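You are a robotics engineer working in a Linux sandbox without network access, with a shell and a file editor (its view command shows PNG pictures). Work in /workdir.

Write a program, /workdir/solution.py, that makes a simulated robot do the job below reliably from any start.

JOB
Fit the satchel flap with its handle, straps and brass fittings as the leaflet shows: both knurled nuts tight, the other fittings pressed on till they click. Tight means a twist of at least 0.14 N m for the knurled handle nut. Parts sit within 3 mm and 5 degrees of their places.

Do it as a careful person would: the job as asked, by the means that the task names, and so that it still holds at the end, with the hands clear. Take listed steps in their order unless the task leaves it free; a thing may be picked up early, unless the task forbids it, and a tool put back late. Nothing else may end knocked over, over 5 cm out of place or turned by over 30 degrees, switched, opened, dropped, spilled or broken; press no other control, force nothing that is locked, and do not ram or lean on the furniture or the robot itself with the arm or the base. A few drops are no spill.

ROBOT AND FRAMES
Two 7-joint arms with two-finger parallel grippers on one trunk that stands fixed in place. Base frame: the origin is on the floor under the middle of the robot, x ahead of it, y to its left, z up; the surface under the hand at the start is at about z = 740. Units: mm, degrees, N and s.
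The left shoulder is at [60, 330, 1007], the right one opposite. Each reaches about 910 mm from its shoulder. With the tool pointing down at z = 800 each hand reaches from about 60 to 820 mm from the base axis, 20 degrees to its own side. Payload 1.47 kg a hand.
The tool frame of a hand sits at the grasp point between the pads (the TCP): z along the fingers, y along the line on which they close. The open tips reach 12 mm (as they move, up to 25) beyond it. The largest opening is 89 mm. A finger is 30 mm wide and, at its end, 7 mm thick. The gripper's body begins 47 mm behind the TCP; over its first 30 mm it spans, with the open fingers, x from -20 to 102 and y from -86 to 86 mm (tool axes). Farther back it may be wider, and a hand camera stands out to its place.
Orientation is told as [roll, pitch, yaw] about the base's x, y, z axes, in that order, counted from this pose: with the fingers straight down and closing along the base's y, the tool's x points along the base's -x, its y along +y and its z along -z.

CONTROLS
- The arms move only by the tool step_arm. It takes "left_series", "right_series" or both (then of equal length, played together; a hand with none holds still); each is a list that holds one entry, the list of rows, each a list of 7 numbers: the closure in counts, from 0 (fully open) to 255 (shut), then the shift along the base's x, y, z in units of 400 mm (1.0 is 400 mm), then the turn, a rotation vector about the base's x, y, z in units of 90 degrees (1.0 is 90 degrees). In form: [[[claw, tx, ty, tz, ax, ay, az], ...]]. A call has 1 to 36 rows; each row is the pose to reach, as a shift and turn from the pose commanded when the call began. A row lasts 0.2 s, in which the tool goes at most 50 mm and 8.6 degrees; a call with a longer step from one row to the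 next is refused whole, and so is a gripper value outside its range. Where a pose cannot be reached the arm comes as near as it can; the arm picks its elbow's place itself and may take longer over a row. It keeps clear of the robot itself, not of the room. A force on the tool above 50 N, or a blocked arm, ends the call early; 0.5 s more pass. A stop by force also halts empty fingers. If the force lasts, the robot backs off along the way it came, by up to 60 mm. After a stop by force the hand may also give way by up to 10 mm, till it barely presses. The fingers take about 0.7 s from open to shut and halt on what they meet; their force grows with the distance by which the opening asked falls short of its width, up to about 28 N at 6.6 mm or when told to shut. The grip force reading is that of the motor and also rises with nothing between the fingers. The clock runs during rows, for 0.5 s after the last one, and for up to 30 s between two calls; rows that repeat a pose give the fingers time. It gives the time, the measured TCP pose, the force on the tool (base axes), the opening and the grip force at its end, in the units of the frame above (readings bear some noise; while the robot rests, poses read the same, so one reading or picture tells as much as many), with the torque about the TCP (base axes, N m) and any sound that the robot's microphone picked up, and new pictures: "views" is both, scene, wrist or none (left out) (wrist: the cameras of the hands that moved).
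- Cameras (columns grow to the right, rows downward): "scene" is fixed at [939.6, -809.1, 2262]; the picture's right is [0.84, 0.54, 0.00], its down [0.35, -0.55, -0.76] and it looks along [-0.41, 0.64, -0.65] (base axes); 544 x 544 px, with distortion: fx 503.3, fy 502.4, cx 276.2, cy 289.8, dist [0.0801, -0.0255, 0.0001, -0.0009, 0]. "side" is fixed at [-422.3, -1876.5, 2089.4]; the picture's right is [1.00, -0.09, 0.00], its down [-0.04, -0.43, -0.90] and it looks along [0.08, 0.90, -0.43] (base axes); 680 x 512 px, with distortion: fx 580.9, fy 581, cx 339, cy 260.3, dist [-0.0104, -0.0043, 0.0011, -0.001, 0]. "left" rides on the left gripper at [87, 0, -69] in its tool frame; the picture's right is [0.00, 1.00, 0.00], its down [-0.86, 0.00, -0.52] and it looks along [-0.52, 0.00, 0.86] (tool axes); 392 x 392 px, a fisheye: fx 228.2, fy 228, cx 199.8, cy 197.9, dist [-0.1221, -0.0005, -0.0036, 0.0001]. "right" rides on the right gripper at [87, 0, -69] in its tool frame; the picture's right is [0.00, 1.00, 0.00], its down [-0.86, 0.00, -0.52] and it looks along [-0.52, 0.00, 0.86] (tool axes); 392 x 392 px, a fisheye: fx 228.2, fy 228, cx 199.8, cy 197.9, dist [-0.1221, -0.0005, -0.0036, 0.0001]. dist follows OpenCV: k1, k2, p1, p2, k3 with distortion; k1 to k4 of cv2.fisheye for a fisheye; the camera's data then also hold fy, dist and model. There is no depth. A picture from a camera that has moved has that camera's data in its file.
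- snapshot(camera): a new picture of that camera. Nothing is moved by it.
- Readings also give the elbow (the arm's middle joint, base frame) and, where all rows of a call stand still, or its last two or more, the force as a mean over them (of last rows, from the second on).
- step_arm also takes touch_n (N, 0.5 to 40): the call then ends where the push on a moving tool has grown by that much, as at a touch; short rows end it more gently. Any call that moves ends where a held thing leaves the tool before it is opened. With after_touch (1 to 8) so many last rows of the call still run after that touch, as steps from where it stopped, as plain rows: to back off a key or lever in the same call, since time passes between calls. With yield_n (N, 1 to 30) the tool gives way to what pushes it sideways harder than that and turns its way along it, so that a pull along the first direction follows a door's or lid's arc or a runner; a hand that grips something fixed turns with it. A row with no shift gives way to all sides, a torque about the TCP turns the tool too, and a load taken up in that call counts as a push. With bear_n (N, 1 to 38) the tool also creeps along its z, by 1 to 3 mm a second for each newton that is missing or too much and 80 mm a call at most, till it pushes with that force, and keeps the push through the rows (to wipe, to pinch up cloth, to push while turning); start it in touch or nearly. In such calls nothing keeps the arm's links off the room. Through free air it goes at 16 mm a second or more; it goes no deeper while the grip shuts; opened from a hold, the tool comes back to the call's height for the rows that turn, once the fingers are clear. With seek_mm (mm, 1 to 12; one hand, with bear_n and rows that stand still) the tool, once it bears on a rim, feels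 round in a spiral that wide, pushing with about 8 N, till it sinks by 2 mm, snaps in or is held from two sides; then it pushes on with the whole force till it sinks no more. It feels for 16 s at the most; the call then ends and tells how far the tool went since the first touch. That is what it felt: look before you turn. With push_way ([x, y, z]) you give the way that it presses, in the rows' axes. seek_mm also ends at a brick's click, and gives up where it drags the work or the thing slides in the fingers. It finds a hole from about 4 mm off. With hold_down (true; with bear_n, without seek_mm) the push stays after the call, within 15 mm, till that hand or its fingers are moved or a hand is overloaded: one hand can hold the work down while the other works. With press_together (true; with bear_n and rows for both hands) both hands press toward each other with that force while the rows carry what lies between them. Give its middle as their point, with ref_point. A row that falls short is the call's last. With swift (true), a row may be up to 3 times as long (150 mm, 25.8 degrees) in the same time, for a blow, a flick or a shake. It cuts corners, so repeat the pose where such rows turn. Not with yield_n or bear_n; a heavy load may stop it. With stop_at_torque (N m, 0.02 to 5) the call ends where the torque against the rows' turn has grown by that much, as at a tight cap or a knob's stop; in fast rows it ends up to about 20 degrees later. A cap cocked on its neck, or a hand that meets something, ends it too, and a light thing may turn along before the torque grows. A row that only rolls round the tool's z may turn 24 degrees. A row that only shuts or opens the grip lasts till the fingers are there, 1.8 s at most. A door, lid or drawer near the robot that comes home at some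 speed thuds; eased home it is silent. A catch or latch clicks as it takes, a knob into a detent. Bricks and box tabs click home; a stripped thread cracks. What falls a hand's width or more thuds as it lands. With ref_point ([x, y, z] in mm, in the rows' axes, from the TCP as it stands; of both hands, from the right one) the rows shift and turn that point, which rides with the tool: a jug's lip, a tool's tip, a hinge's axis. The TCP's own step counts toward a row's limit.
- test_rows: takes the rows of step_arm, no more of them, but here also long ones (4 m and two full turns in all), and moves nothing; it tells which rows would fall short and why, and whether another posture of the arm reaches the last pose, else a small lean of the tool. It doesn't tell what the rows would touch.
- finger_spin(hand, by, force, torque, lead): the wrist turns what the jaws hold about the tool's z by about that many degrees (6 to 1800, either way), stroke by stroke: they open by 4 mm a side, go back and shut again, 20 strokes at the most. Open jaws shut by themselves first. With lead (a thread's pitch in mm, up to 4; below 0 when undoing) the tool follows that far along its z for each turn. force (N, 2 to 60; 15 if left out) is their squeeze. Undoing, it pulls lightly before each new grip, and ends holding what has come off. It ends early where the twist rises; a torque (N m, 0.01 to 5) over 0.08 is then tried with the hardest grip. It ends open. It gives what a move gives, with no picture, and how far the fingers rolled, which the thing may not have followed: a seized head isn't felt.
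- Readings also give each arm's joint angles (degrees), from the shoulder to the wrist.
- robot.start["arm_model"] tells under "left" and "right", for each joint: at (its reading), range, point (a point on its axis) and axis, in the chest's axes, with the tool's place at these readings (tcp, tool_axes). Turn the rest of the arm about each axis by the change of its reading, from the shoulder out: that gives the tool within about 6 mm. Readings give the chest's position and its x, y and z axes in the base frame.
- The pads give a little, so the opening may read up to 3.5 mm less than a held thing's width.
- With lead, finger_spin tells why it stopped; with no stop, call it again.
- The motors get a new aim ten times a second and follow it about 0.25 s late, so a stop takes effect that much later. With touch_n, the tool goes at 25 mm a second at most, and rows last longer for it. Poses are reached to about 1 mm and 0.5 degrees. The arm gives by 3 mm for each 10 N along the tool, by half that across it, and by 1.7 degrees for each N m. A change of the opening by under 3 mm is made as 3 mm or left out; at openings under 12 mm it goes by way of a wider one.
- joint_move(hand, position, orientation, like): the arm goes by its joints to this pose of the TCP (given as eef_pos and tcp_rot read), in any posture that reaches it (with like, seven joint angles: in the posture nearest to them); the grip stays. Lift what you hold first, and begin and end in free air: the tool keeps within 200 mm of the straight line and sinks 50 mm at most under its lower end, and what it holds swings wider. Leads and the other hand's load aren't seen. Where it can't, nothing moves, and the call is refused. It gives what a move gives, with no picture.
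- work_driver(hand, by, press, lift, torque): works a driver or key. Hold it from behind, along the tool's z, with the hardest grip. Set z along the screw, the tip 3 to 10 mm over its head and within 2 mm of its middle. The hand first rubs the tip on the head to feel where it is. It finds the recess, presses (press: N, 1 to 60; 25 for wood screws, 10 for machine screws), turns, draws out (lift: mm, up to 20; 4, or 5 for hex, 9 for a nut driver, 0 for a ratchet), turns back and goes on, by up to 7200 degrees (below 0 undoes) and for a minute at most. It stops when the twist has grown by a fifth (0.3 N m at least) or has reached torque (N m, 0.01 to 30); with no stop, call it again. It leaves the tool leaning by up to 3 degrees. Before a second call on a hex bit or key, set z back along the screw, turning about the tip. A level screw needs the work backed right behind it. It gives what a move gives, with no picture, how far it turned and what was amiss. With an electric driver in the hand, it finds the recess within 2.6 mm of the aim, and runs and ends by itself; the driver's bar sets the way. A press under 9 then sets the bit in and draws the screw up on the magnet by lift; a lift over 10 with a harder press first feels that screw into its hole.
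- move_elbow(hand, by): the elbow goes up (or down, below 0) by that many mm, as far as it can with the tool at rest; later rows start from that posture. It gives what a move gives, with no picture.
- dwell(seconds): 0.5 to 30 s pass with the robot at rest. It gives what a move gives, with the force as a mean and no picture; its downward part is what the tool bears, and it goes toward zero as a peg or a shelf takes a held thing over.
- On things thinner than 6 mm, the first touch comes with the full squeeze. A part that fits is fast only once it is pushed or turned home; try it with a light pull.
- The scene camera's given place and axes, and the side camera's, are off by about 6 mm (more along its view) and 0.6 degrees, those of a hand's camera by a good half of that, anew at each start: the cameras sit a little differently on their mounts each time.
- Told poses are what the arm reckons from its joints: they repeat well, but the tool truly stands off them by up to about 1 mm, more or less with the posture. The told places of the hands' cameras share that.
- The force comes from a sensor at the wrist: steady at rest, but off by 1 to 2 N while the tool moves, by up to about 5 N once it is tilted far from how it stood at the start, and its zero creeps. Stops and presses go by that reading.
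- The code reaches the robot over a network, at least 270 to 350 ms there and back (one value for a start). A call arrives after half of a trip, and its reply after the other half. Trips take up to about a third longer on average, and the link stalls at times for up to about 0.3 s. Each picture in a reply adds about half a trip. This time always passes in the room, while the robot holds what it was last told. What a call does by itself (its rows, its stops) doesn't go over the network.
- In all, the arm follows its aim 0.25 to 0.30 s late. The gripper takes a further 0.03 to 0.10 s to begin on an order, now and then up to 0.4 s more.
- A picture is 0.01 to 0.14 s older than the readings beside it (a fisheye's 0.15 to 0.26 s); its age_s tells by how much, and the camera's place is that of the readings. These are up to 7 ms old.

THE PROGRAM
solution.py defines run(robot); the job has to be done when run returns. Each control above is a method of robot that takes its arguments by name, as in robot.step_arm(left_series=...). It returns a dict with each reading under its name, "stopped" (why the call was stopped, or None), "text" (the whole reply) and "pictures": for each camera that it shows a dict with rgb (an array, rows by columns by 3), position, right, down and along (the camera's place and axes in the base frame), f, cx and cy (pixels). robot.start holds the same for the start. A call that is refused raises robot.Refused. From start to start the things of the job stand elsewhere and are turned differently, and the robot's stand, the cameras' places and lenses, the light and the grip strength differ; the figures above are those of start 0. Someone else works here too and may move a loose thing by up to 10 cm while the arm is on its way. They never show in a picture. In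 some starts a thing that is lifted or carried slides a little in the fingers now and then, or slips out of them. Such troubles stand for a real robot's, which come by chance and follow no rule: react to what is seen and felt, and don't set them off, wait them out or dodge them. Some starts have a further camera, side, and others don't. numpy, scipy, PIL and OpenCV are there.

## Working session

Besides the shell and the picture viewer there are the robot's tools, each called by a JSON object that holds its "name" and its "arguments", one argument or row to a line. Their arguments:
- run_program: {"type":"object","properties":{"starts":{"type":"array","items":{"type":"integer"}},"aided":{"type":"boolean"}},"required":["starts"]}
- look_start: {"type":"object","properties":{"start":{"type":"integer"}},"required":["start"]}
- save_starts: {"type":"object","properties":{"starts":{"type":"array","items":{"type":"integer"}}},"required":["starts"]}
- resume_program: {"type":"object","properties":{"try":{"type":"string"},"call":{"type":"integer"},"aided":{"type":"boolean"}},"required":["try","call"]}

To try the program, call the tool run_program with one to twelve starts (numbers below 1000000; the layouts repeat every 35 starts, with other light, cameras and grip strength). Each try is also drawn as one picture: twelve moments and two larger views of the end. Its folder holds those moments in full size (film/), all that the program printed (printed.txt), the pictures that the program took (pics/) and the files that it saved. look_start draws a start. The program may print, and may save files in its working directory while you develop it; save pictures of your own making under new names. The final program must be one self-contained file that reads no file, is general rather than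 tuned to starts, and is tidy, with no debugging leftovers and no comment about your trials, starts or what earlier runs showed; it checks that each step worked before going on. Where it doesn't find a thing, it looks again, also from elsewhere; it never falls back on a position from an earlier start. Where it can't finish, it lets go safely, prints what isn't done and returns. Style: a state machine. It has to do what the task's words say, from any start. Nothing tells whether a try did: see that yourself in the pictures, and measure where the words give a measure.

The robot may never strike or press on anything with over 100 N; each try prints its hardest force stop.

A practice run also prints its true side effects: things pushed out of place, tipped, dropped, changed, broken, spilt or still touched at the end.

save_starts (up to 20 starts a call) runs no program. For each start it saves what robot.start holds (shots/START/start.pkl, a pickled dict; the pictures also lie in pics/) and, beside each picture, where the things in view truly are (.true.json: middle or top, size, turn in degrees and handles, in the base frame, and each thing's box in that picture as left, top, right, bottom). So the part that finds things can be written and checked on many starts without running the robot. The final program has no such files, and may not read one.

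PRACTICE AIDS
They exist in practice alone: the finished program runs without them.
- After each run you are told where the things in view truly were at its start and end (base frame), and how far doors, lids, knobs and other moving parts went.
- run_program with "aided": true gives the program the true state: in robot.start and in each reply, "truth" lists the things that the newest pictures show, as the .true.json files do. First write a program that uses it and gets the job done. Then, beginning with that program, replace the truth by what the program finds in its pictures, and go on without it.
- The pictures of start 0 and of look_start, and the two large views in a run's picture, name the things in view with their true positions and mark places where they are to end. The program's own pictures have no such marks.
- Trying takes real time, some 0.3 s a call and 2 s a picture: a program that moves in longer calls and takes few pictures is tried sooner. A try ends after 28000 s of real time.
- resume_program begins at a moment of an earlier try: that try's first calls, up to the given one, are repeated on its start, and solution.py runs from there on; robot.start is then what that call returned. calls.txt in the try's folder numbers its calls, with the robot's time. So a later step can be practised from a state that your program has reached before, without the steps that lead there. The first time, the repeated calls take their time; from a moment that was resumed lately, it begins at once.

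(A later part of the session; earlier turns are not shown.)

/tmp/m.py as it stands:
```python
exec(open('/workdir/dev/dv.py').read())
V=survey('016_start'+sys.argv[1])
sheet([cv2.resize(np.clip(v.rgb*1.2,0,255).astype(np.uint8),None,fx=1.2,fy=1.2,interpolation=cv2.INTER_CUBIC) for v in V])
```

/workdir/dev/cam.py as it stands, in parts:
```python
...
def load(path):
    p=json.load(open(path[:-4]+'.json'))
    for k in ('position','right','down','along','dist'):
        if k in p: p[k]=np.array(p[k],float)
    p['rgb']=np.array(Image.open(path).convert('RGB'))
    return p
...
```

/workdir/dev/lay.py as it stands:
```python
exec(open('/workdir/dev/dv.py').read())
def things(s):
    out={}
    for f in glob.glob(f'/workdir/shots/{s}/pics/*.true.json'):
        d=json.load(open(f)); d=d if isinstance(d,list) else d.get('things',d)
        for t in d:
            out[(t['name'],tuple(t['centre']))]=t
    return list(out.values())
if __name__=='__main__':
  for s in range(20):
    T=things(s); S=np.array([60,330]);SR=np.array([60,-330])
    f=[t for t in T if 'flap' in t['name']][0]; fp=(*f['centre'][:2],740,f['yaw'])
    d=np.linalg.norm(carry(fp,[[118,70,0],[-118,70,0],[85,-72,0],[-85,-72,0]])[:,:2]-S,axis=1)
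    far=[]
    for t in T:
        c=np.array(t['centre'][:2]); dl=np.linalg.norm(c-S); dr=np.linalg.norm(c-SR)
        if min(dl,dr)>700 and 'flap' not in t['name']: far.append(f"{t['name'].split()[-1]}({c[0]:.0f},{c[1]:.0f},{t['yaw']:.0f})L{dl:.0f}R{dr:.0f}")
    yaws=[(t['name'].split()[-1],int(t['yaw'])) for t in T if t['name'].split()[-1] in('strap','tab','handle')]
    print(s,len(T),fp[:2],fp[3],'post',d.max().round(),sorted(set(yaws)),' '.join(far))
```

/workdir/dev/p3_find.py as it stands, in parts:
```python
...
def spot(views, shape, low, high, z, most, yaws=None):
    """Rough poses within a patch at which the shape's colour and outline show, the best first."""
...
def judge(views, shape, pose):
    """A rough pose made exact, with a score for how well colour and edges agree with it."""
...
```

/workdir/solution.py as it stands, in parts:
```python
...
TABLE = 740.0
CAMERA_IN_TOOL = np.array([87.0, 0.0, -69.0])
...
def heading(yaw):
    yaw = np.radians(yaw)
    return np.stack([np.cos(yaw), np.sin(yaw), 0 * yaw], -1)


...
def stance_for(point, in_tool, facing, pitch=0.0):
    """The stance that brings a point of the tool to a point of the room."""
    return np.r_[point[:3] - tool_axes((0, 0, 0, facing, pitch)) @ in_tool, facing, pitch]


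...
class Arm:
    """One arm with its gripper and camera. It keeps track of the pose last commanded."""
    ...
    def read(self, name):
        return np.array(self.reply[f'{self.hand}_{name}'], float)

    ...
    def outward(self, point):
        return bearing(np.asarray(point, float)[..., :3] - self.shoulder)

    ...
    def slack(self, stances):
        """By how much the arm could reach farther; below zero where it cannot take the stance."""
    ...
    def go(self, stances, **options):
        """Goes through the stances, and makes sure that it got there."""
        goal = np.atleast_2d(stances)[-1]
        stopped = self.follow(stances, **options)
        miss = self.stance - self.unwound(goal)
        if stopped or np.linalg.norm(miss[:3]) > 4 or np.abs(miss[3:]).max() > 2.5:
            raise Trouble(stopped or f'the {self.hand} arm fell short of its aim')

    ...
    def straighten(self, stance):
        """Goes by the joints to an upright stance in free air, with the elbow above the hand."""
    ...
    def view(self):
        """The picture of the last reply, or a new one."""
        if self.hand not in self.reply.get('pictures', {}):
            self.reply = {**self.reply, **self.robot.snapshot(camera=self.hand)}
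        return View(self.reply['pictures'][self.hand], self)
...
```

View /tmp/a.png

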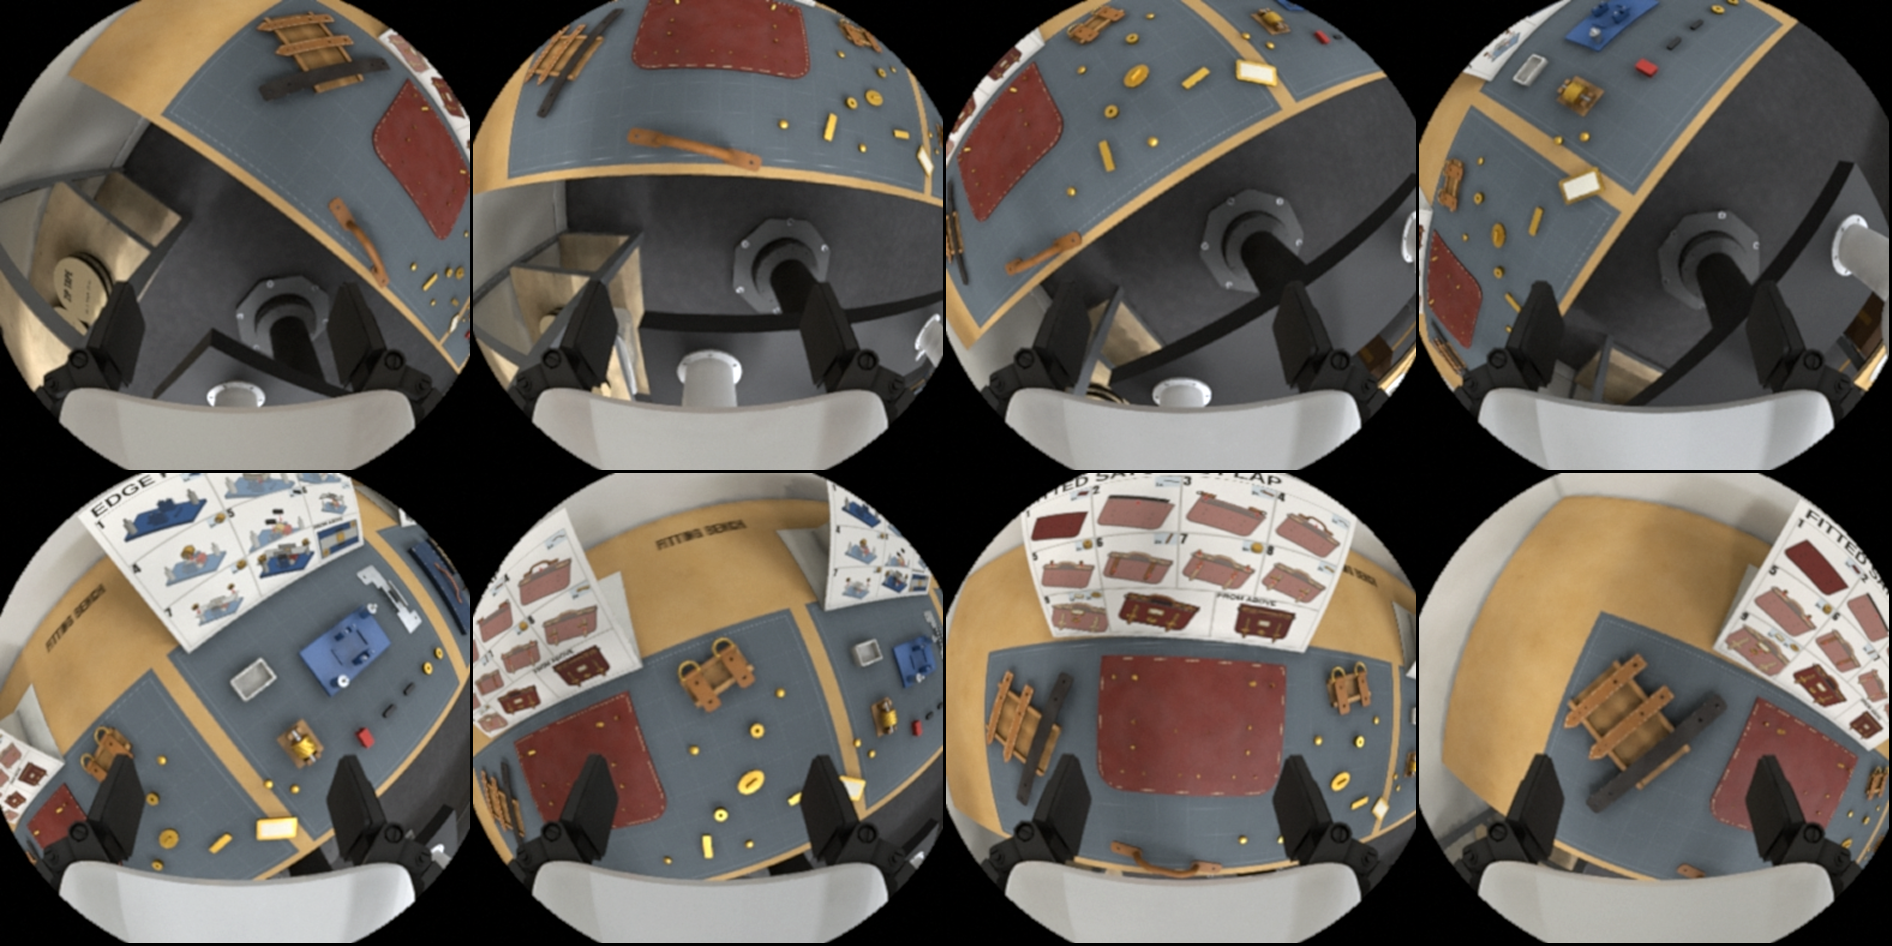

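```bash
cd /workdir; python3 /tmp/m.py 9; python3 dev/lay.py
```

```text
0 16 (705.0, 327.0) -92.0 post 728.0 [('handle', 77), ('strap', -117), ('tab', 15)] strap(696,635,-117)L705R1156 strap(724,688,-117)L754R1215 tab(772,74,15)L757R819 tab(787,16,15)L792R805
1 16 (648.0, 294.0) -91.0 post 674.0 [('handle', 86), ('strap', -100), ('tab', 8)] tab(716,63,8)L708R765 tab(724,3,8)L740R743 nut(877,-52,-97)L902R863
2 16 (572.0, 201.0) -82.0 post 643.0 [('handle', -83), ('strap', -89), ('tab', -29)] 
3 16 (662.0, 236.0) -93.0 post 700.0 [('handle', 63), ('strap', -90), ('tab', 3)] 
4 16 (620.0, 268.0) -91.0 post 654.0 [('handle', 94), ('strap', -96), ('tab', 11)] 
5 16 (546.0, 278.0) -88.0 post 585.0 [('handle', 92), ('strap', -101), ('tab', 12)] 
6 16 (589.0, 268.0) -90.0 post 625.0 [('handle', 85), ('strap', -99), ('tab', -9)] keeper(778,-21,155)L799R782 nut(782,-179,36)L883R738 keeper(725,38,-71)L726R760
7 16 (590.0, 276.0) 90.0 post 618.0 [('handle', -88), ('strap', -90), ('tab', 2)] tab(828,106,2)L800R883 tab(831,46,2)L822R858 keeper(857,-36,44)L877R849
8 16 (653.0, 233.0) -94.0 post 690.0 [('handle', -80), ('strap', -68), ('tab', -21)] tab(712,28,-21)L719R744 keeper(767,-144,-168)L851R731
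9 16 (414.0, 229.0) -84.0 post 484.0 [('handle', 74), ('strap', -90), ('tab', 21)] 
10 16 (579.0, 222.0) -90.0 post 631.0 [('handle', -93), ('strap', -119), ('tab', 15)] lock(791,-206,-41)L906R741
11 16 (713.0, 347.0) -91.0 post 737.0 [('handle', -87), ('strap', -75), ('tab', -35)] bar(718,584,15)L705R1126 strap(703,643,-75)L715R1166 strap(687,701,-75)L729R1207 keeper(831,160,-60)L790R914 nut(726,-93,-67)L789R707
12 16 (545.0, 197.0) -99.0 post 596.0 [('handle', 112), ('strap', -75), ('tab', 0)] 
13 16 (641.0, 277.0) -78.0 post 691.0 [('handle', -114), ('strap', -90), ('tab', 5)] strap(719,606,-90)L714R1145 tab(706,4,5)L724R727 nut(732,-73,-151)L784R719
14 16 (663.0, 241.0) -86.0 post 710.0 [('handle', -90), ('strap', -96), ('tab', 0)] tab(696,13,0)L711R723 keeper(774,-144,33)L857R738 keeper(811,20,-54)L812R829
15 16 (643.0, 236.0) -92.0 post 683.0 [('handle', -90), ('strap', -90), ('tab', -20)] keeper(759,32,81)L760R787 cap(757,-162,146)L853R717
16 16 (671.0, 287.0) -96.0 post 696.0 [('handle', -85), ('strap', -78), ('tab', 5)] tab(742,82,5)L726R797 tab(747,22,5)L753R772 nut(869,-37,148)L888R860 nut(758,-98,-165)L819R736
17 16 (649.0, 210.0) -89.0 post 702.0 [('handle', 78), ('strap', -76), ('tab', 14)] tab(685,-3,14)L708R705 nut(772,-182,-156)L877R727
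18 16 (662.0, 231.0) -90.0 post 706.0 [('handle', -98), ('strap', -102), ('tab', -29)] tab(720,27,-29)L726R750 tab(691,-25,-29)L724R701 keeper(884,-67,26)L915R865 cap(763,-122,2)L836R733
19 16 (598.0, 273.0) -97.0 post 624.0 [('handle', -71), ('strap', -89), ('tab', 10)] tab(687,-18,10)L717R700 keeper(762,-86,77)L816R743
```

View /tmp/a.png

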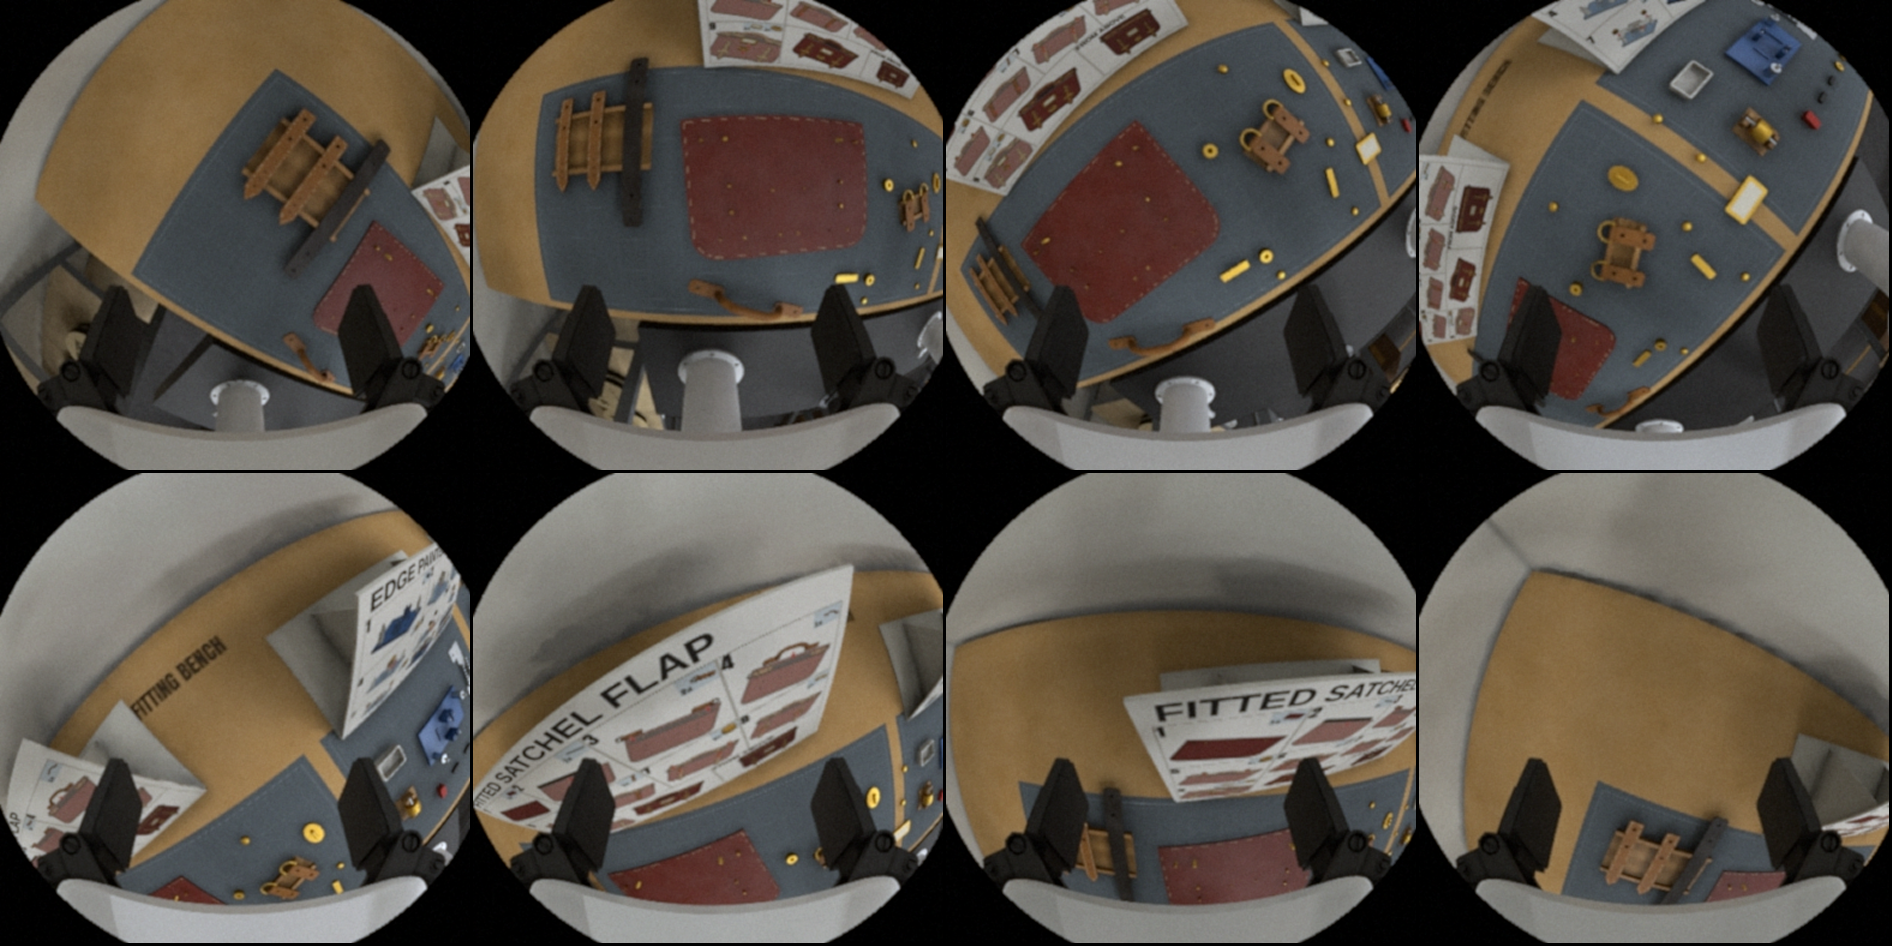

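```bash
cd /workdir; cat dev/xlib.py dev/e11.py dev/e12.py; ls runs/015_start5/pics runs/015_start5/film | head -50; cat runs/015_start5/printed.txt | cut -c1-200 | tail -30
```

```text
MOUNT=np.array([-4.24,1.86,-3.59,-.11,.47,.21])
FP=np.array([546.35,276.7,741.1,-88.02])
def view(A):
    o=A.last
    pic=o['pictures'][A.h] if A.h in o.get('pictures',{}) else A.r.snapshot(camera=A.h)['pictures'][A.h]
    return View(pic,MOUNT,A.pos,A.R,float(A.get('gripper_width')))
def truth(A,name):
    for t in A.last.get('truth',[]):
        if name in t['name']: print('   T',t['name'],t['centre'],t['yaw'],t['tilt'],t['foot_top_z'])
def pick(A,pose,at,tipz,width,yawoff,lift=25,wopen=None):
    """at: grip point in the part frame; tipz: tip height"""
    g=carry(pose,[at[0],at[1],0]); z=tipz+tip_reach(width); yaw=pose[3]+yawoff
    A.go([*A.pos[:2],max(A.pos[2],850)]); A.go([g[0],g[1],850],yaw,w=wopen or width+14)
    A.go([g[0],g[1],z+12],yaw); A.go([g[0],g[1],z],yaw,step=5,touch_n=8)
    p=A.pos.copy(); y=split(A.R)[0]
    A.grip(0); p=A.pos.copy(); y=split(A.R)[0]
    held=np.r_[local(np.r_[p,y],pose[:3]),pose[3]-y]
    A.go([g[0],g[1],z+lift],yaw,step=10,views='wrist'); print('held',held.round(2))
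    return held
def toolfor(target,held):
    yaw=target[3]-held[3]; return np.array(target[:3])-carry((0,0,0,yaw),held[:3]),yaw
def place(L,tgt,held,hover,name,down=-2,touch=5):
    p,yaw=toolfor(tgt,held)
    L.go([*L.pos[:2],max(L.pos[2],830)]); L.go([p[0],p[1],max(830,p[2]+hover)],yaw,step=30)
    L.go(p+[0,0,hover],yaw,views='wrist',hold=2); truth(L,name); print('  want',p.round(2),round(yaw,2))
    L.go(p+[0,0,down],yaw,step=2,touch_n=touch,views='wrist'); truth(L,name); truth(L,'flap')
    return p,yaw
FP[:]=[547.3,279.7,741,-88.3]
def near(L,name,p):
    for t in L.last.get('truth',[]):
        if name in t['name'] and np.hypot(*(np.array(t['centre'][:2])-p[:2]))<25: print('   T',t['name'],t['centre'],t['yaw'],t['tilt'],t['foot_top_z'],'aim',np.round(p[:2],1))
def run(robot):
    L=Arm(robot,'left'); L.verbose=False; L.grip(30); L.go([*L.pos[:2],850],180)
    for pose,t in (((535.3,650.6,754,-11.31),(-85,-59,0,90)),((523.6,591.8,754,-11.31),(85,-59,0,90))):
        held=pick(L,np.array(pose),(2,0),754.7,22,180); held[1]=0;held[3]=180
        tgt=compose(FP,np.array(t)); tgt[2]=745
        p,yaw=toolfor(tgt,held)
        L.go([*L.pos[:2],850]); L.go([*p[:2],850],yaw); L.go(p+[0,0,15],yaw,views='wrist',hold=2)
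        L.go(p+[0,0,-2],yaw,step=2,touch_n=5,views='wrist'); L.show(); near(L,'strap',tgt)
        L.grip(34); L.go(p+[0,0,60],yaw)
    for pose,t,off in (((390.7,103.3,740,0),(85,5),0),((391,164,740,0),(85,-32),1.2),((324,307,740,0),(-85,5),2.2)):
        held=pick(L,np.array(pose),(0,0),741.5,14,180); held[1]=0;held[3]=180
        tgt=compose(FP,np.array([*t,0,0])); tgt[2]=749; tgt[3]=0; tgt[1]+=off
        p,yaw=toolfor(tgt,held)
        L.go([*L.pos[:2],850]); L.go([*p[:2],850],yaw); L.go(p+[0,0,12],yaw,views='wrist',hold=2); print('seat z',p[2])
        L.go(p+[0,0,-2],yaw,step=2,touch_n=3,views='wrist'); L.show(); near(L,'cap',tgt)
        for f in (8,16,24,32):
            L.still(6,bear_n=f,views='wrist'); L.show(f); near(L,'cap',tgt)
        L.grip(26); L.go(p+[0,0,60],yaw,views='wrist'); near(L,'cap',tgt); truth(L,'flap')
FP[:]=[548.7,280.6,741,-88.4]
def near(L,name,p):
    for t in L.last.get('truth',[]):
        if name in t['name'] and np.hypot(*(np.array(t['centre'][:2])-p[:2]))<25: print('   T',t['name'],t['centre'],t['yaw'],t['tilt'],t['foot_top_z'],'aim',np.round(p[:2],1))
def fit(L,name,pose,t,z,tip,w,yo,fs=(8,14,20,28)):
    held=pick(L,np.array(pose),(0,0),tip,w,yo); held[1]=0;held[3]=-yo
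    tgt=compose(FP,np.array(t)); tgt[2]=z
    p,yaw=toolfor(tgt,held)
    L.go([*L.pos[:2],850]); L.go([*p[:2],850],yaw); L.go(p+[0,0,14],yaw,views='wrist',hold=2); print(name,'seat z',p[2],L.get('gripper_width'))
    L.go(p+[0,0,-2],yaw,step=2,touch_n=3,views='wrist'); L.show(); near(L,name,tgt)
    for f in fs:
        L.still(6,bear_n=f,views='wrist'); L.show(f); near(L,name,tgt)
        if 'snap' in L.last['text']: break
    L.grip(w+10); L.go(p+[0,0,60],yaw,views='wrist'); near(L,name,tgt); truth(L,'flap')
def run(robot):
    L=Arm(robot,'left'); L.verbose=False; R=Arm(robot,'right'); R.verbose=False;L.claw=claw(26)
    fp=np.array([704.94,-147,740,75.02])
    held=pick(R,fp,(0,0),741.5,38,180,wopen=58); R.show()
    R.go([620,-150,800],180); R.go([585,-80,800],180);R.go([585,-80,760],180,step=3,touch_n=3); R.grip(52); R.go([585,-80,900],180,views='wrist'); truth(R,'frame')
    R.go([350,-400,1000],180)
    fit(L,'cap',(511,54,740,0),(-118,70,0,0),753,741.5,14,180)
    fit(L,'keeper',(455.4,-136.3,740,-6.75),(85,-72,0,0),745,744.8,12,180)
    fit(L,'keeper',(515,-183,740,139),(-85,-72,0,0),745,744.8,12,0)
    L.look([590,-80,880],180); fp,sc=fit_edges([view(L)],FRAME,(585,-80,740,0),span=8,swing=6); print(fp,sc)
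    fit(L,'frame',fp,(0,-5,0,0),745,742.5,38,180)
    fit(L,'lock',(340.66,90.74,740,5.2),(0,-72,0,0),745,742.5,30,180)
runs/015_start5/film:
00_522s.png
01_551s.png
02_551s.png
03_582s.png
04_582s.png
05_613s.png
06_613s.png
07_646s.png
08_646s.png
09_682s.png
10_682s.png
11_712s.png

runs/015_start5/pics:
238_left.json
238_left.png
244_right.json
244_right.png
249_right.json
249_right.png
257_left.json
257_left.png
260_left.json
260_left.png
261_left.json
261_left.png
262_left.json
262_left.png
263_left.json
263_left.png
264_left.json
264_left.png
265_left.json
265_left.png
268_left.json
268_left.png
274_left.json
274_left.png
277_left.json
277_left.png
278_left.json
278_left.png
279_left.json
279_left.png
280_left.json
280_left.png
281_left.json
281_left.png
282_left.json
   T strap keeper [481.0, 193.0, 753.0] -88.0 1 [748.0, 758.0] aim [479.1 193.6]
613.0 left 28 p=[481.6 193.6 777.5] yaw=91.6 lean=[ 0.4 -0.3] F=[-7.7  3.2 28.8] T=[ 0.24  0.21 -0.08] w=12.2 g=27.6  
   T strap keeper [482.0, 193.0, 753.0] -89.0 1 [748.0, 758.0] aim [479.1 193.6]
   T strap keeper [480.0, 194.0, 751.0] -88.0 0 [746.0, 755.0] aim [479.1 193.6]
   T satchel flap [550.0, 281.0, 753.0] -88.0 0 [740.0, 765.0]
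held [  0.81   0.44 -30.2    0.  ]
keeper seat z 775.2 12.2
637.4 left  p=[474.  364.4 779.5] yaw=-88.7 lean=[-0.   0.2] F=[ 0.2 -0.4  0.7] T=[0.07 0.01 0.01] w=12.2 g=27.9 stopped in row 7 (left hand): the force on the tool changed by as much 
   T strap keeper [474.0, 364.0, 754.0] -89.0 1 [749.0, 759.0] aim [474.4 363.6]
639.7 left 8 p=[475.6 364.5 778.9] yaw=-88.6 lean=[-0.1  0.1] F=[-0.3 -0.6  6.1] T=[0.03 0.02 0.  ] w=12.2 g=27.9  
   T strap keeper [475.0, 364.0, 753.0] -89.0 1 [749.0, 758.0] aim [474.4 363.6]
641.9 left 14 p=[475.7 364.  775. ] yaw=-88.6 lean=[-0.1 -0.1] F=[-3.5 -0.9 14.6] T=[0.08 0.09 0.02] w=12.2 g=27.9  ['heard: snap']
   T strap keeper [476.0, 363.0, 750.0] -89.0 0 [745.0, 754.0] aim [474.4 363.6]
   T strap keeper [476.0, 363.0, 750.0] -88.0 0 [745.0, 754.0] aim [474.4 363.6]
   T satchel flap [550.0, 281.0, 753.0] -88.0 0 [740.0, 765.0]
[584.34 -80.5  740.     0.  ] 0.5805373996454567
held [ 1.60e-01 -5.00e-01 -2.58e+01  1.80e+02]
frame seat z 770.8 38.1
669.1 left  p=[544.  280.6 775. ] yaw=91.6 lean=[ 0.  -0.2] F=[1.  0.  0.6] T=[0.05 0.02 0.01] w=38.1 g=28.3 stopped in row 7 (left hand): the force on the tool changed by as much 
671.4 left 8 p=[545.1 280.6 771.7] yaw=91.6 lean=[ 0.1 -0.3] F=[-0.7  0.2  8. ] T=[0.08 0.07 0.01] w=38.1 g=27.9  
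673.7 left 14 p=[545.1 280.7 770.8] yaw=91.5 lean=[ 0.1 -0.3] F=[-2.7  0.  13.1] T=[0.1  0.17 0.  ] w=38.1 g=28.2  ['heard: snap']
   T satchel flap [550.0, 280.0, 753.0] -88.0 0 [740.0, 765.0]
held [ 3.400e-01  3.000e-02 -2.670e+01  1.799e+02]
lock seat z 771.7 0.0
697.9 left  p=[477.1 278.2 774.1] yaw=91.8 lean=[-0.2  0.1] F=[ 0.3 -0.5  0.7] T=[0.09 0.04 0.01] w=0.0 g=22.6 stopped in row 8 (left hand): the force on the tool changed by as much 
700.2 left 8 p=[477.4 278.2 773.9] yaw=91.8 lean=[-0.2 -0. ] F=[-2.8 -1.2  7.7] T=[0.14 0.07 0.02] w=0.0 g=22.7  
702.7 left 14 p=[477.9 278.1 773.8] yaw=91.8 lean=[-0.2 -0. ] F=[-0.3 -1.4  6.3] T=[0.13 0.06 0.01] w=0.0 g=22.7  
705.0 left 20 p=[478.2 278.1 773.7] yaw=91.8 lean=[-0.1 -0.1] F=[-4.5 -0.9 19.8] T=[0.16 0.13 0.02] w=0.0 g=22.9  
707.1 left 28 p=[478.6 278.  773.7] yaw=91.8 lean=[ 0.  -0.1] F=[-12.9   0.3  34.6] T=[0.23 0.38 0.06] w=0.0 g=22.1  
   T satchel flap [551.0, 281.0, 753.0] -88.0 0 [740.0, 765.0]
```

```bash
cd /workdir; cat > dev/s1.py <<'E'
import pickle
def run(robot):
    L,R=Arm(robot,'left'),Arm(robot,'right')
    keep=[]
    def save(a): keep.append(dict(pic=a.reply['pictures'][a.hand],tcp=a.read('eef_pos'),axes=a.axes,opening=a.opening))
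    save(L); save(R)
    R.straighten(np.array([300,-620,1060,-45,0.])); L.straighten(np.array([380,330,1060,0,0.]))
    def over(c):
        c=np.array([c[0],c[1],1125.]); f=L.outward(c)
        while True:
            st=stance_for(c,CAMERA_IN_TOOL,f,30); st[2]=1045
            if L.slack(st)>5: break
            c=c-10*heading(f)
        L.go(st,rest=2,views='wrist'); save(L); return L.view()
    v=over((540,270))
    F=spot([v],FLAP,(200,-200),(1000,700),TABLE,3); sc,fp=judge([v],FLAP,F[0]); print(fp.round(1),round(sc,2))
    for dx,dy in [(-170,320),(-170,0),(-170,-240),(-170,-460),(50,-460),(50,-240),(50,0),(50,320)]:
        over(fp[:2]+(dx,dy))
    c=fp[:3]-25*heading(L.outward(fp)); f=L.outward(fp)
    for df,z,p in ((0,900,25),(-110,835,0),(0,835,0),(110,835,0)):
        L.go(np.r_[c[:2],z,f+df,p],rest=2,views='wrist'); save(L); print(L.read('joint angles').round())
    pickle.dump(keep,open('survey.pkl','wb'))
E
cat dev/p[0-9]_*.py dev/s1.py > solution.py
```

```text
(no output)
```

{"name": "run_program", "arguments": {
  "starts": [1,7,9,11,18,10]
}}

```text
start 1: the program ran to its end; ended at 50 s after 15 calls; force stops 0; side effects: none; picture: runs/017_start1/film.png
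truly, at the start (base frame, mm): satchel flap middle [648.0, 294.0, 753.0], turned -91.0 degrees; handle bar middle [636.0, 522.0, 756.0], turned -10.0 degrees; pointed strap middle [647.0, 581.0, 756.0], turned -100.0 degrees; pointed strap middle [657.0, 640.0, 756.0], turned -100.0 degrees; ring tab middle [716.0, 63.0, 758.0], turned 8.0 degrees; ring tab middle [724.0, 3.0, 758.0], turned 8.0 degrees; rolled handle middle [462.0, 321.0, 765.0], turned 86.0 degrees; knurled handle nut middle [627.0, -186.0, 748.0], turned -162.0 degrees; strap keeper middle [501.0, 127.0, 744.0], turned -177.0 degrees; knurled handle nut middle [877.0, -52.0, 748.0], turned -97.0 degrees; strap keeper middle [676.0, -114.0, 744.0], turned 32.0 degrees; rivet cap middle [422.0, 129.0, 745.0], turned 38.0 degrees; rivet cap middle [547.0, -212.0, 745.0], turned 119.0 degrees; rivet cap middle [503.0, 161.0, 745.0], turned 12.0 degrees; oval turn lock middle [506.0, 1.0, 749.0], turned -95.0 degrees; name card frame middle [552.0, -141.0, 744.0], turned -3.0 degrees
truly, at the end (base frame, mm): satchel flap middle [648.0, 294.0, 753.0], turned -91.0 degrees; handle bar middle [636.0, 522.0, 756.0], turned -10.0 degrees; pointed strap middle [647.0, 581.0, 756.0], turned -100.0 degrees; pointed strap middle [657.0, 640.0, 756.0], turned -100.0 degrees; ring tab middle [716.0, 63.0, 758.0], turned 8.0 degrees; ring tab middle [724.0, 3.0, 758.0], turned 8.0 degrees; rolled handle middle [462.0, 321.0, 765.0], turned 86.0 degrees; knurled handle nut middle [627.0, -186.0, 748.0], turned -162.0 degrees; strap keeper middle [501.0, 127.0, 744.0], turned -177.0 degrees; knurled handle nut middle [877.0, -52.0, 748.0], turned -97.0 degrees; strap keeper middle [676.0, -114.0, 744.0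], turned 32.0 degrees; rivet cap middle [756.0, -52.0, 745.0], turned 96.0 degrees; rivet cap middle [422.0, 129.0, 745.0], turned 38.0 degrees; rivet cap middle [547.0, -212.0, 745.0], turned 119.0 degrees; rivet cap middle [503.0, 161.0, 745.0], turned 12.0 degrees; rivet cap middle [626.0, 114.0, 745.0], turned -136.0 degrees
[647.6 294.  740.  269.1] 0.43
[  1.  10.   2. 127.  -1.  18.   0.]
[ -12.   27.   18.  104.  -11.   50. -103.]
[  4.  26.  -1. 104.   1.  49.  -1.]
[ 21.  28. -20. 104.  12.  50. 102.]

start 7: the program ran to its end; ended at 49 s after 15 calls; force stops 0; side effects: none; picture: runs/017_start7/film.png
truly, at the start (base frame, mm): satchel flap middle [590.0, 276.0, 753.0], turned 90.0 degrees; handle bar middle [547.0, 470.0, 756.0], turned 0.0 degrees; pointed strap middle [548.0, 530.0, 756.0], turned -90.0 degrees; pointed strap middle [547.0, 590.0, 756.0], turned -90.0 degrees; ring tab middle [828.0, 106.0, 758.0], turned 2.0 degrees; ring tab middle [831.0, 46.0, 758.0], turned 2.0 degrees; rolled handle middle [447.0, 262.0, 765.0], turned -88.0 degrees; knurled handle nut middle [725.0, 140.0, 748.0], turned 22.0 degrees; strap keeper middle [651.0, 41.0, 744.0], turned 170.0 degrees; knurled handle nut middle [681.0, -128.0, 748.0], turned 143.0 degrees; strap keeper middle [857.0, -36.0, 744.0], turned 44.0 degrees; rivet cap middle [435.0, 85.0, 745.0], turned -37.0 degrees; rivet cap middle [620.0, -240.0, 745.0], turned 69.0 degrees; rivet cap middle [397.0, 221.0, 745.0], turned 178.0 degrees; rivet cap middle [423.0, -122.0, 745.0], turned -12.0 degrees; oval turn lock middle [455.0, -52.0, 749.0], turned -96.0 degrees
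truly, at the end (base frame, mm): satchel flap middle [590.0, 276.0, 753.0], turned 90.0 degrees; handle bar middle [547.0, 470.0, 756.0], turned 0.0 degrees; pointed strap middle [548.0, 530.0, 756.0], turned -90.0 degrees; pointed strap middle [547.0, 590.0, 756.0], turned -90.0 degrees; ring tab middle [828.0, 106.0, 758.0], turned 2.0 degrees; ring tab middle [831.0, 46.0, 758.0], turned 2.0 degrees; rolled handle middle [447.0, 262.0, 765.0], turned -88.0 degrees; knurled handle nut middle [725.0, 140.0, 748.0], turned 22.0 degrees; strap keeper middle [651.0, 41.0, 744.0], turned 170.0 degrees; knurled handle nut middle [681.0, -128.0, 748.0], turned 143.0 degrees; strap keeper middle [857.0, -36.0, 744.0], turned 44.0 degrees; rivet cap middle [642.0, 87.0, 745.0], turned 5.0 degrees; rivet cap middle [704.0, 60.0, 745.0], turned -16.0 degrees; rivet cap middle [620.0, -240.0, 745.0], turned 69.0 degrees; rivet cap middle [397.0, 221.0, 745.0], turned 178.0 degrees; oval turn lock middle [455.0, -52.0, 749.0], turned -96.0 degrees
[588.9 277.5 740.   90.3] 0.41
[  3.  -0.   3. 140.  -1.  16.   0.]
[  -2.   17.    8.  118.   -3.   45. -108.]
[ 12.  17.  -6. 119.   3.  44.  -2.]
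[ 26.  18. -21. 118.   9.  45. 103.]

start 9: the program ran to its end; ended at 50 s after 15 calls; force stops 0; side effects: none; picture: runs/017_start9/film.png
truly, at the start (base frame, mm): satchel flap middle [414.0, 229.0, 753.0], turned -84.0 degrees; handle bar middle [480.0, 449.0, 756.0], turned 0.0 degrees; pointed strap middle [481.0, 509.0, 756.0], turned -90.0 degrees; pointed strap middle [481.0, 569.0, 756.0], turned -90.0 degrees; ring tab middle [399.0, -28.0, 758.0], turned 21.0 degrees; ring tab middle [421.0, -84.0, 758.0], turned 21.0 degrees; rolled handle middle [228.0, 272.0, 765.0], turned 74.0 degrees; knurled handle nut middle [263.0, 49.0, 748.0], turned 23.0 degrees; strap keeper middle [299.0, -109.0, 744.0], turned 169.0 degrees; knurled handle nut middle [436.0, 38.0, 748.0], turned 5.0 degrees; strap keeper middle [267.0, 101.0, 744.0], turned -90.0 degrees; rivet cap middle [481.0, -242.0, 745.0], turned -29.0 degrees; rivet cap middle [357.0, -143.0, 745.0], turned 56.0 degrees; rivet cap middle [230.0, -134.0, 745.0], turned -147.0 degrees; rivet cap middle [215.0, 42.0, 745.0], turned -91.0 degrees; rivet cap middle [400.0, -233.0, 745.0], turned 137.0 degrees
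truly, at the end (base frame, mm): satchel flap middle [414.0, 229.0, 753.0], turned -84.0 degrees; handle bar middle [480.0, 449.0, 756.0], turned 0.0 degrees; pointed strap middle [481.0, 509.0, 756.0], turned -90.0 degrees; pointed strap middle [481.0, 569.0, 756.0], turned -90.0 degrees; ring tab middle [399.0, -28.0, 758.0], turned 21.0 degrees; ring tab middle [421.0, -84.0, 758.0], turned 21.0 degrees; rolled handle middle [228.0, 272.0, 765.0], turned 74.0 degrees; knurled handle nut middle [263.0, 49.0, 748.0], turned 23.0 degrees; strap keeper middle [299.0, -109.0, 744.0], turned 169.0 degrees; knurled handle nut middle [436.0, 38.0, 748.0], turned 5.0 degrees; strap keeper middle [267.0, 101.0, 744.0], turned -90.0 degrees; rivet cap middle [481.0, -242.0, 745.0], turned -29.0 degrees; rivet cap middle [357.0, -143.0, 745.0], turned 56.0 degrees; rivet cap middle [230.0, -134.0, 745.0], turned -147.0 degrees; rivet cap middle [535.0, -52.0, 745.0], turned 88.0 degrees; oval turn lock middle [470.0, -146.0, 749.0], turned 2.0 degrees
[418.6 231.8 740.  276.8] 0.37
[-10. -39.  34. 167.  42.  27. -29.]
[  -1.  -11.   17.  152.    5.   38. -114.]
[-15. -12.  31. 152.  10.  38.  -8.]
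[-32. -15.  48. 152.  18.  40.  97.]

start 11: the program ran to its end; ended at 51 s after 15 calls; force stops 0; side effects: none; picture: runs/017_start11/film.png
truly, at the start (base frame, mm): satchel flap middle [713.0, 347.0, 753.0], turned -91.0 degrees; handle bar middle [718.0, 584.0, 756.0], turned 15.0 degrees; pointed strap middle [703.0, 643.0, 756.0], turned -75.0 degrees; pointed strap middle [687.0, 701.0, 756.0], turned -75.0 degrees; ring tab middle [694.0, 118.0, 758.0], turned -35.0 degrees; ring tab middle [659.0, 69.0, 758.0], turned -35.0 degrees; rolled handle middle [550.0, 423.0, 765.0], turned -87.0 degrees; knurled handle nut middle [433.0, 388.0, 748.0], turned 128.0 degrees; strap keeper middle [831.0, 160.0, 744.0], turned -60.0 degrees; knurled handle nut middle [726.0, -93.0, 748.0], turned -67.0 degrees; strap keeper middle [633.0, -44.0, 744.0], turned 64.0 degrees; rivet cap middle [481.0, -20.0, 745.0], turned 65.0 degrees; rivet cap middle [504.0, 378.0, 745.0], turned -106.0 degrees; rivet cap middle [479.0, 316.0, 745.0], turned 123.0 degrees; rivet cap middle [473.0, 272.0, 745.0], turned 123.0 degrees; oval turn lock middle [568.0, -90.0, 749.0], turned -96.0 degrees
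truly, at the end (base frame, mm): satchel flap middle [713.0, 347.0, 753.0], turned -91.0 degrees; handle bar middle [718.0, 584.0, 756.0], turned 15.0 degrees; pointed strap middle [703.0, 643.0, 756.0], turned -75.0 degrees; pointed strap middle [687.0, 701.0, 756.0], turned -75.0 degrees; ring tab middle [694.0, 118.0, 758.0], turned -35.0 degrees; ring tab middle [659.0, 69.0, 758.0], turned -35.0 degrees; rolled handle middle [550.0, 423.0, 765.0], turned -87.0 degrees; knurled handle nut middle [433.0, 388.0, 748.0], turned 128.0 degrees; strap keeper middle [831.0, 160.0, 744.0], turned -60.0 degrees; knurled handle nut middle [726.0, -93.0, 748.0], turned -67.0 degrees; strap keeper middle [633.0, -44.0, 744.0], turned 64.0 degrees; rivet cap middle [481.0, -20.0, 745.0], turned 65.0 degrees; rivet cap middle [504.0, 378.0, 745.0], turned -106.0 degrees; rivet cap middle [479.0, 316.0, 745.0], turned 123.0 degrees; rivet cap middle [473.0, 272.0, 745.0], turned 123.0 degrees; rivet cap middle [811.0, -73.0, 745.0], turned -43.0 degrees
[714.1 350.1 740.  268.2] 0.5
[ -3.  20.   2. 112.  -1.  23.   1.]
[ -18.   41.   22.   84.  -16.   58. -100.]
[-3. 39.  1. 84. -1. 57.  0.]
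[ 13.  40. -19.  84.  15.  58. 102.]

start 18: the program crashed; ended at 9 s after 3 calls; force stops 0; side effects: none; picture: runs/017_start18/film.png
truly, at the start (base frame, mm): satchel flap middle [662.0, 231.0, 753.0], turned -90.0 degrees; handle bar middle [615.0, 444.0, 756.0], turned -12.0 degrees; pointed strap middle [629.0, 503.0, 756.0], turned -102.0 degrees; pointed strap middle [641.0, 561.0, 756.0], turned -102.0 degrees; ring tab middle [720.0, 27.0, 758.0], turned -29.0 degrees; ring tab middle [691.0, -25.0, 758.0], turned -29.0 degrees; rolled handle middle [470.0, 8.0, 765.0], turned -98.0 degrees; knurled handle nut middle [519.0, -177.0, 748.0], turned -178.0 degrees; strap keeper middle [523.0, 108.0, 744.0], turned 106.0 degrees; knurled handle nut middle [399.0, -52.0, 748.0], turned 148.0 degrees; strap keeper middle [884.0, -67.0, 744.0], turned 26.0 degrees; rivet cap middle [623.0, -182.0, 745.0], turned 146.0 degrees; rivet cap middle [558.0, -135.0, 745.0], turned 135.0 degrees; rivet cap middle [763.0, -122.0, 745.0], turned 2.0 degrees; rivet cap middle [505.0, -123.0, 745.0], turned -62.0 degrees; rivet cap middle [425.0, -170.0, 745.0], turned 138.0 degrees
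truly, at the end (base frame, mm): satchel flap middle [662.0, 231.0, 753.0], turned -90.0 degrees; handle bar middle [615.0, 444.0, 756.0], turned -12.0 degrees; pointed strap middle [629.0, 503.0, 756.0], turned -102.0 degrees; pointed strap middle [641.0, 561.0, 756.0], turned -102.0 degrees; ring tab middle [720.0, 27.0, 758.0], turned -29.0 degrees; ring tab middle [691.0, -25.0, 758.0], turned -29.0 degrees; rolled handle middle [470.0, 8.0, 765.0], turned -98.0 degrees; knurled handle nut middle [519.0, -177.0, 748.0], turned -178.0 degrees; strap keeper middle [523.0, 108.0, 744.0], turned 106.0 degrees; knurled handle nut middle [399.0, -52.0, 748.0], turned 148.0 degrees; strap keeper middle [884.0, -67.0, 744.0], turned 26.0 degrees; rivet cap middle [748.0, -90.0, 745.0], turned -20.0 degrees; rivet cap middle [623.0, -182.0, 745.0], turned 146.0 degrees; rivet cap middle [558.0, -135.0, 745.0], turned 135.0 degrees; rivet cap middle [763.0, -122.0, 745.0], turned 2.0 degrees; rivet cap middle [505.0, -123.0, 745.0], turned -62.0 degrees
Traceback (most recent call last):
  File "solution.py", line 623, in run
    v=over((540,270))
  File "solution.py", line 622, in over
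    L.go(st,rest=2,views='wrist'); save(L); return L.view()
    ~~~~^^^^^^^^^^^^^^^^^^^^^^^^^
  File "solution.py", line 577, in go
    raise Trouble(stopped or f'the {self.hand} arm fell short of its aim')
<run_path>.Trouble: stopped in row 10 (left hand): the arm was blocked (forearm on something outside); the commanded pose is now the measured one

start 10: the program ran to its end; ended at 49 s after 15 calls; force stops 0; side effects: none; picture: runs/017_start10/film.png
truly, at the start (base frame, mm): satchel flap middle [579.0, 222.0, 753.0], turned -90.0 degrees; handle bar middle [560.0, 489.0, 756.0], turned -29.0 degrees; pointed strap middle [590.0, 541.0, 756.0], turned -119.0 degrees; pointed strap middle [619.0, 593.0, 756.0], turned -119.0 degrees; ring tab middle [651.0, -47.0, 758.0], turned 15.0 degrees; ring tab middle [666.0, -105.0, 758.0], turned 15.0 degrees; rolled handle middle [441.0, 277.0, 765.0], turned -93.0 degrees; knurled handle nut middle [529.0, -45.0, 748.0], turned 159.0 degrees; strap keeper middle [718.0, 107.0, 744.0], turned 76.0 degrees; knurled handle nut middle [548.0, -130.0, 748.0], turned 8.0 degrees; strap keeper middle [446.0, 7.0, 744.0], turned -21.0 degrees; rivet cap middle [372.0, 180.0, 745.0], turned 70.0 degrees; rivet cap middle [459.0, -174.0, 745.0], turned 88.0 degrees; rivet cap middle [373.0, 97.0, 745.0], turned -167.0 degrees; oval turn lock middle [791.0, -206.0, 749.0], turned -41.0 degrees; name card frame middle [409.0, -282.0, 744.0], turned 113.0 degrees
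truly, at the end (base frame, mm): satchel flap middle [579.0, 222.0, 753.0], turned -90.0 degrees; handle bar middle [560.0, 489.0, 756.0], turned -29.0 degrees; pointed strap middle [590.0, 541.0, 756.0], turned -119.0 degrees; pointed strap middle [619.0, 593.0, 756.0], turned -119.0 degrees; ring tab middle [651.0, -47.0, 758.0], turned 15.0 degrees; ring tab middle [666.0, -105.0, 758.0], turned 15.0 degrees; rolled handle middle [441.0, 277.0, 765.0], turned -93.0 degrees; knurled handle nut middle [529.0, -45.0, 748.0], turned 159.0 degrees; strap keeper middle [718.0, 107.0, 744.0], turned 76.0 degrees; knurled handle nut middle [548.0, -130.0, 748.0], turned 8.0 degrees; strap keeper middle [446.0, 7.0, 744.0], turned -21.0 degrees; rivet cap middle [466.0, -38.0, 745.0], turned 173.0 degrees; rivet cap middle [372.0, 180.0, 745.0], turned 70.0 degrees; rivet cap middle [670.0, 26.0, 745.0], turned -170.0 degrees; rivet cap middle [603.0, 37.0, 745.0], turned 158.0 degrees; rivet cap middle [373.0, 97.0, 745.0], turned -167.0 degrees
[580.7 221.2 740.  270.3] 0.46
[  5.  -0.   7. 139.  -1.  16.   1.]
[   1.   17.   12.  118.   -5.   45. -107.]
[ 14.  17.  -3. 118.   1.  45.  -1.]
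[ 28.  18. -17. 118.   8.  45. 104.]
```

```bash
cd /workdir; cat runs/017_start18/calls.txt | cut -c1-600; ls runs/017_start18/film; python3 - <<'E'
from PIL import Image
import glob
f=sorted(glob.glob('/workdir/runs/017_start18/film/*'))
ims=[Image.open(x) for x in f]; print([i.size for i in ims])
sel=[ims[0],ims[len(ims)//2],ims[-1]]
W=sum(i.size[0] for i in sel); o=Image.new('RGB',(W,sel[0].size[1]));x=0
for i in sel: o.paste(i,(x,0)); x+=i.size[0]
o.save('/tmp/a.png')
import pickle
for s in (0,18,9):
    d=pickle.load(open(f'/workdir/shots/{s}/start.pkl','rb')); print({k:d[k] for k in d if 'left' in k or 'chest' in k})
print(d['arm_model']['left'])
E
```

```text
1 3.6 s joint_move
2 6.1 s joint_move
3 8.9 s step_arm
00_0s.png
01_0s.png
02_0s.png
03_6s.png
04_6s.png
05_6s.png
06_6s.png
07_6s.png
08_6s.png
09_9s.png
10_9s.png
11_9s.png
[(640, 400), (640, 400), (640, 400), (640, 400), (640, 400), (640, 400), (640, 400), (640, 400), (640, 400), (640, 400), (640, 400), (640, 400)]
{'left_eef_pos': [456.7, 449.4, 995.2], 'left_tcp_rot': [0.0, 0.0, 0.0], 'left_ft_force': [0.0, 0.0, 0.0], 'left_wrist_torque': [0.0, 0.0, 0.0], 'left_gripper_width': 88.9, 'left_gripper_force': 0.0, 'left_joint angles': [-83.7, -24.5, 58.4, 123.7, 21.9, 71.1, 144.8], 'left_elbow': [94.0, 228.8, 1285.0], 'chest position': [0.0, 0.0, 1007.0], 'chest axes': [[1.0, -0.0002, 0.0], [0.0002, 1.0, 0.0], [0.0, 0.0, 1.0]]}
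{'left_eef_pos': [493.1, 204.8, 987.2], 'left_tcp_rot': [0.0, 0.0, 0.0], 'left_ft_force': [0.0, 0.0, 0.0], 'left_wrist_torque': [0.0, 0.0, 0.0], 'left_gripper_width': 88.9, 'left_gripper_force': 0.1, 'left_joint angles': [99.9, -22.0, -75.0, 117.4, -22.6, 70.0, -145.9], 'left_elbow': [126.9, 416.9, 1284.0], 'chest position': [0.0, 0.1, 1007.1], 'chest axes': [[1.0, -0.0002, 0.0], [0.0002, 1.0, 0.0], [0.0, 0.0, 1.0]]}
{'left_eef_pos': [418.0, 198.6, 1048.5], 'left_tcp_rot': [0.0, -0.1, -0.1], 'left_ft_force': [0.0, 0.0, 0.0], 'left_wrist_torque': [0.0, 0.0, 0.0], 'left_gripper_width': 88.7, 'left_gripper_force': 0.1, 'left_joint angles': [38.4, -19.9, -15.5, 122.7, -5.4, 76.5, -155.0], 'left_elbow': [27.9, 373.0, 1300.0], 'chest position': [-0.0, -0.0, 1007.0], 'chest axes': [[1.0, -0.0002, 0.0], [0.0002, 1.0, 0.0], [0.0, 0.0, 1.0]]}
{'at': [38.44, -19.91, -15.45, 122.73, -5.37, 76.5, -154.95], 'range': [[-175.0, 175.0], [-116.0, 118.0], [-175.0, 175.0], [-3.0, 181.0], [-175.0, 175.0], [-95.0, 178.0], [-175.0, 175.0]], 'point': [[60.0, 330.0, 0.0], [60.0, 330.0, 0.0], [-18.1, 392.0, 275.5], [27.8, 373.4, 292.7], [348.8, 230.9, 288.2], [348.8, 230.9, 288.2], [417.7, 198.7, 191.3]], 'axis': [[0.0, 0.0, -1.0], [0.6217, 0.7833, 0.0], [0.2667, -0.2117, -0.9402], [0.403, 0.9107, -0.0907], [-0.8807, 0.4128, 0.2323], [0.4245, 0.9054, 0.0003], [-0.0012, 0.0002, 1.0]], 'slides': [False, False, False, False, False, False, False], 'tcp': [417.9, 198.6, 41.5], 'tool_axes': [[-1.0, 0.0013, -0.0012], [0.0013, 1.0, -0.0002], [0.0012, -0.0002, -1.0]]}
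```

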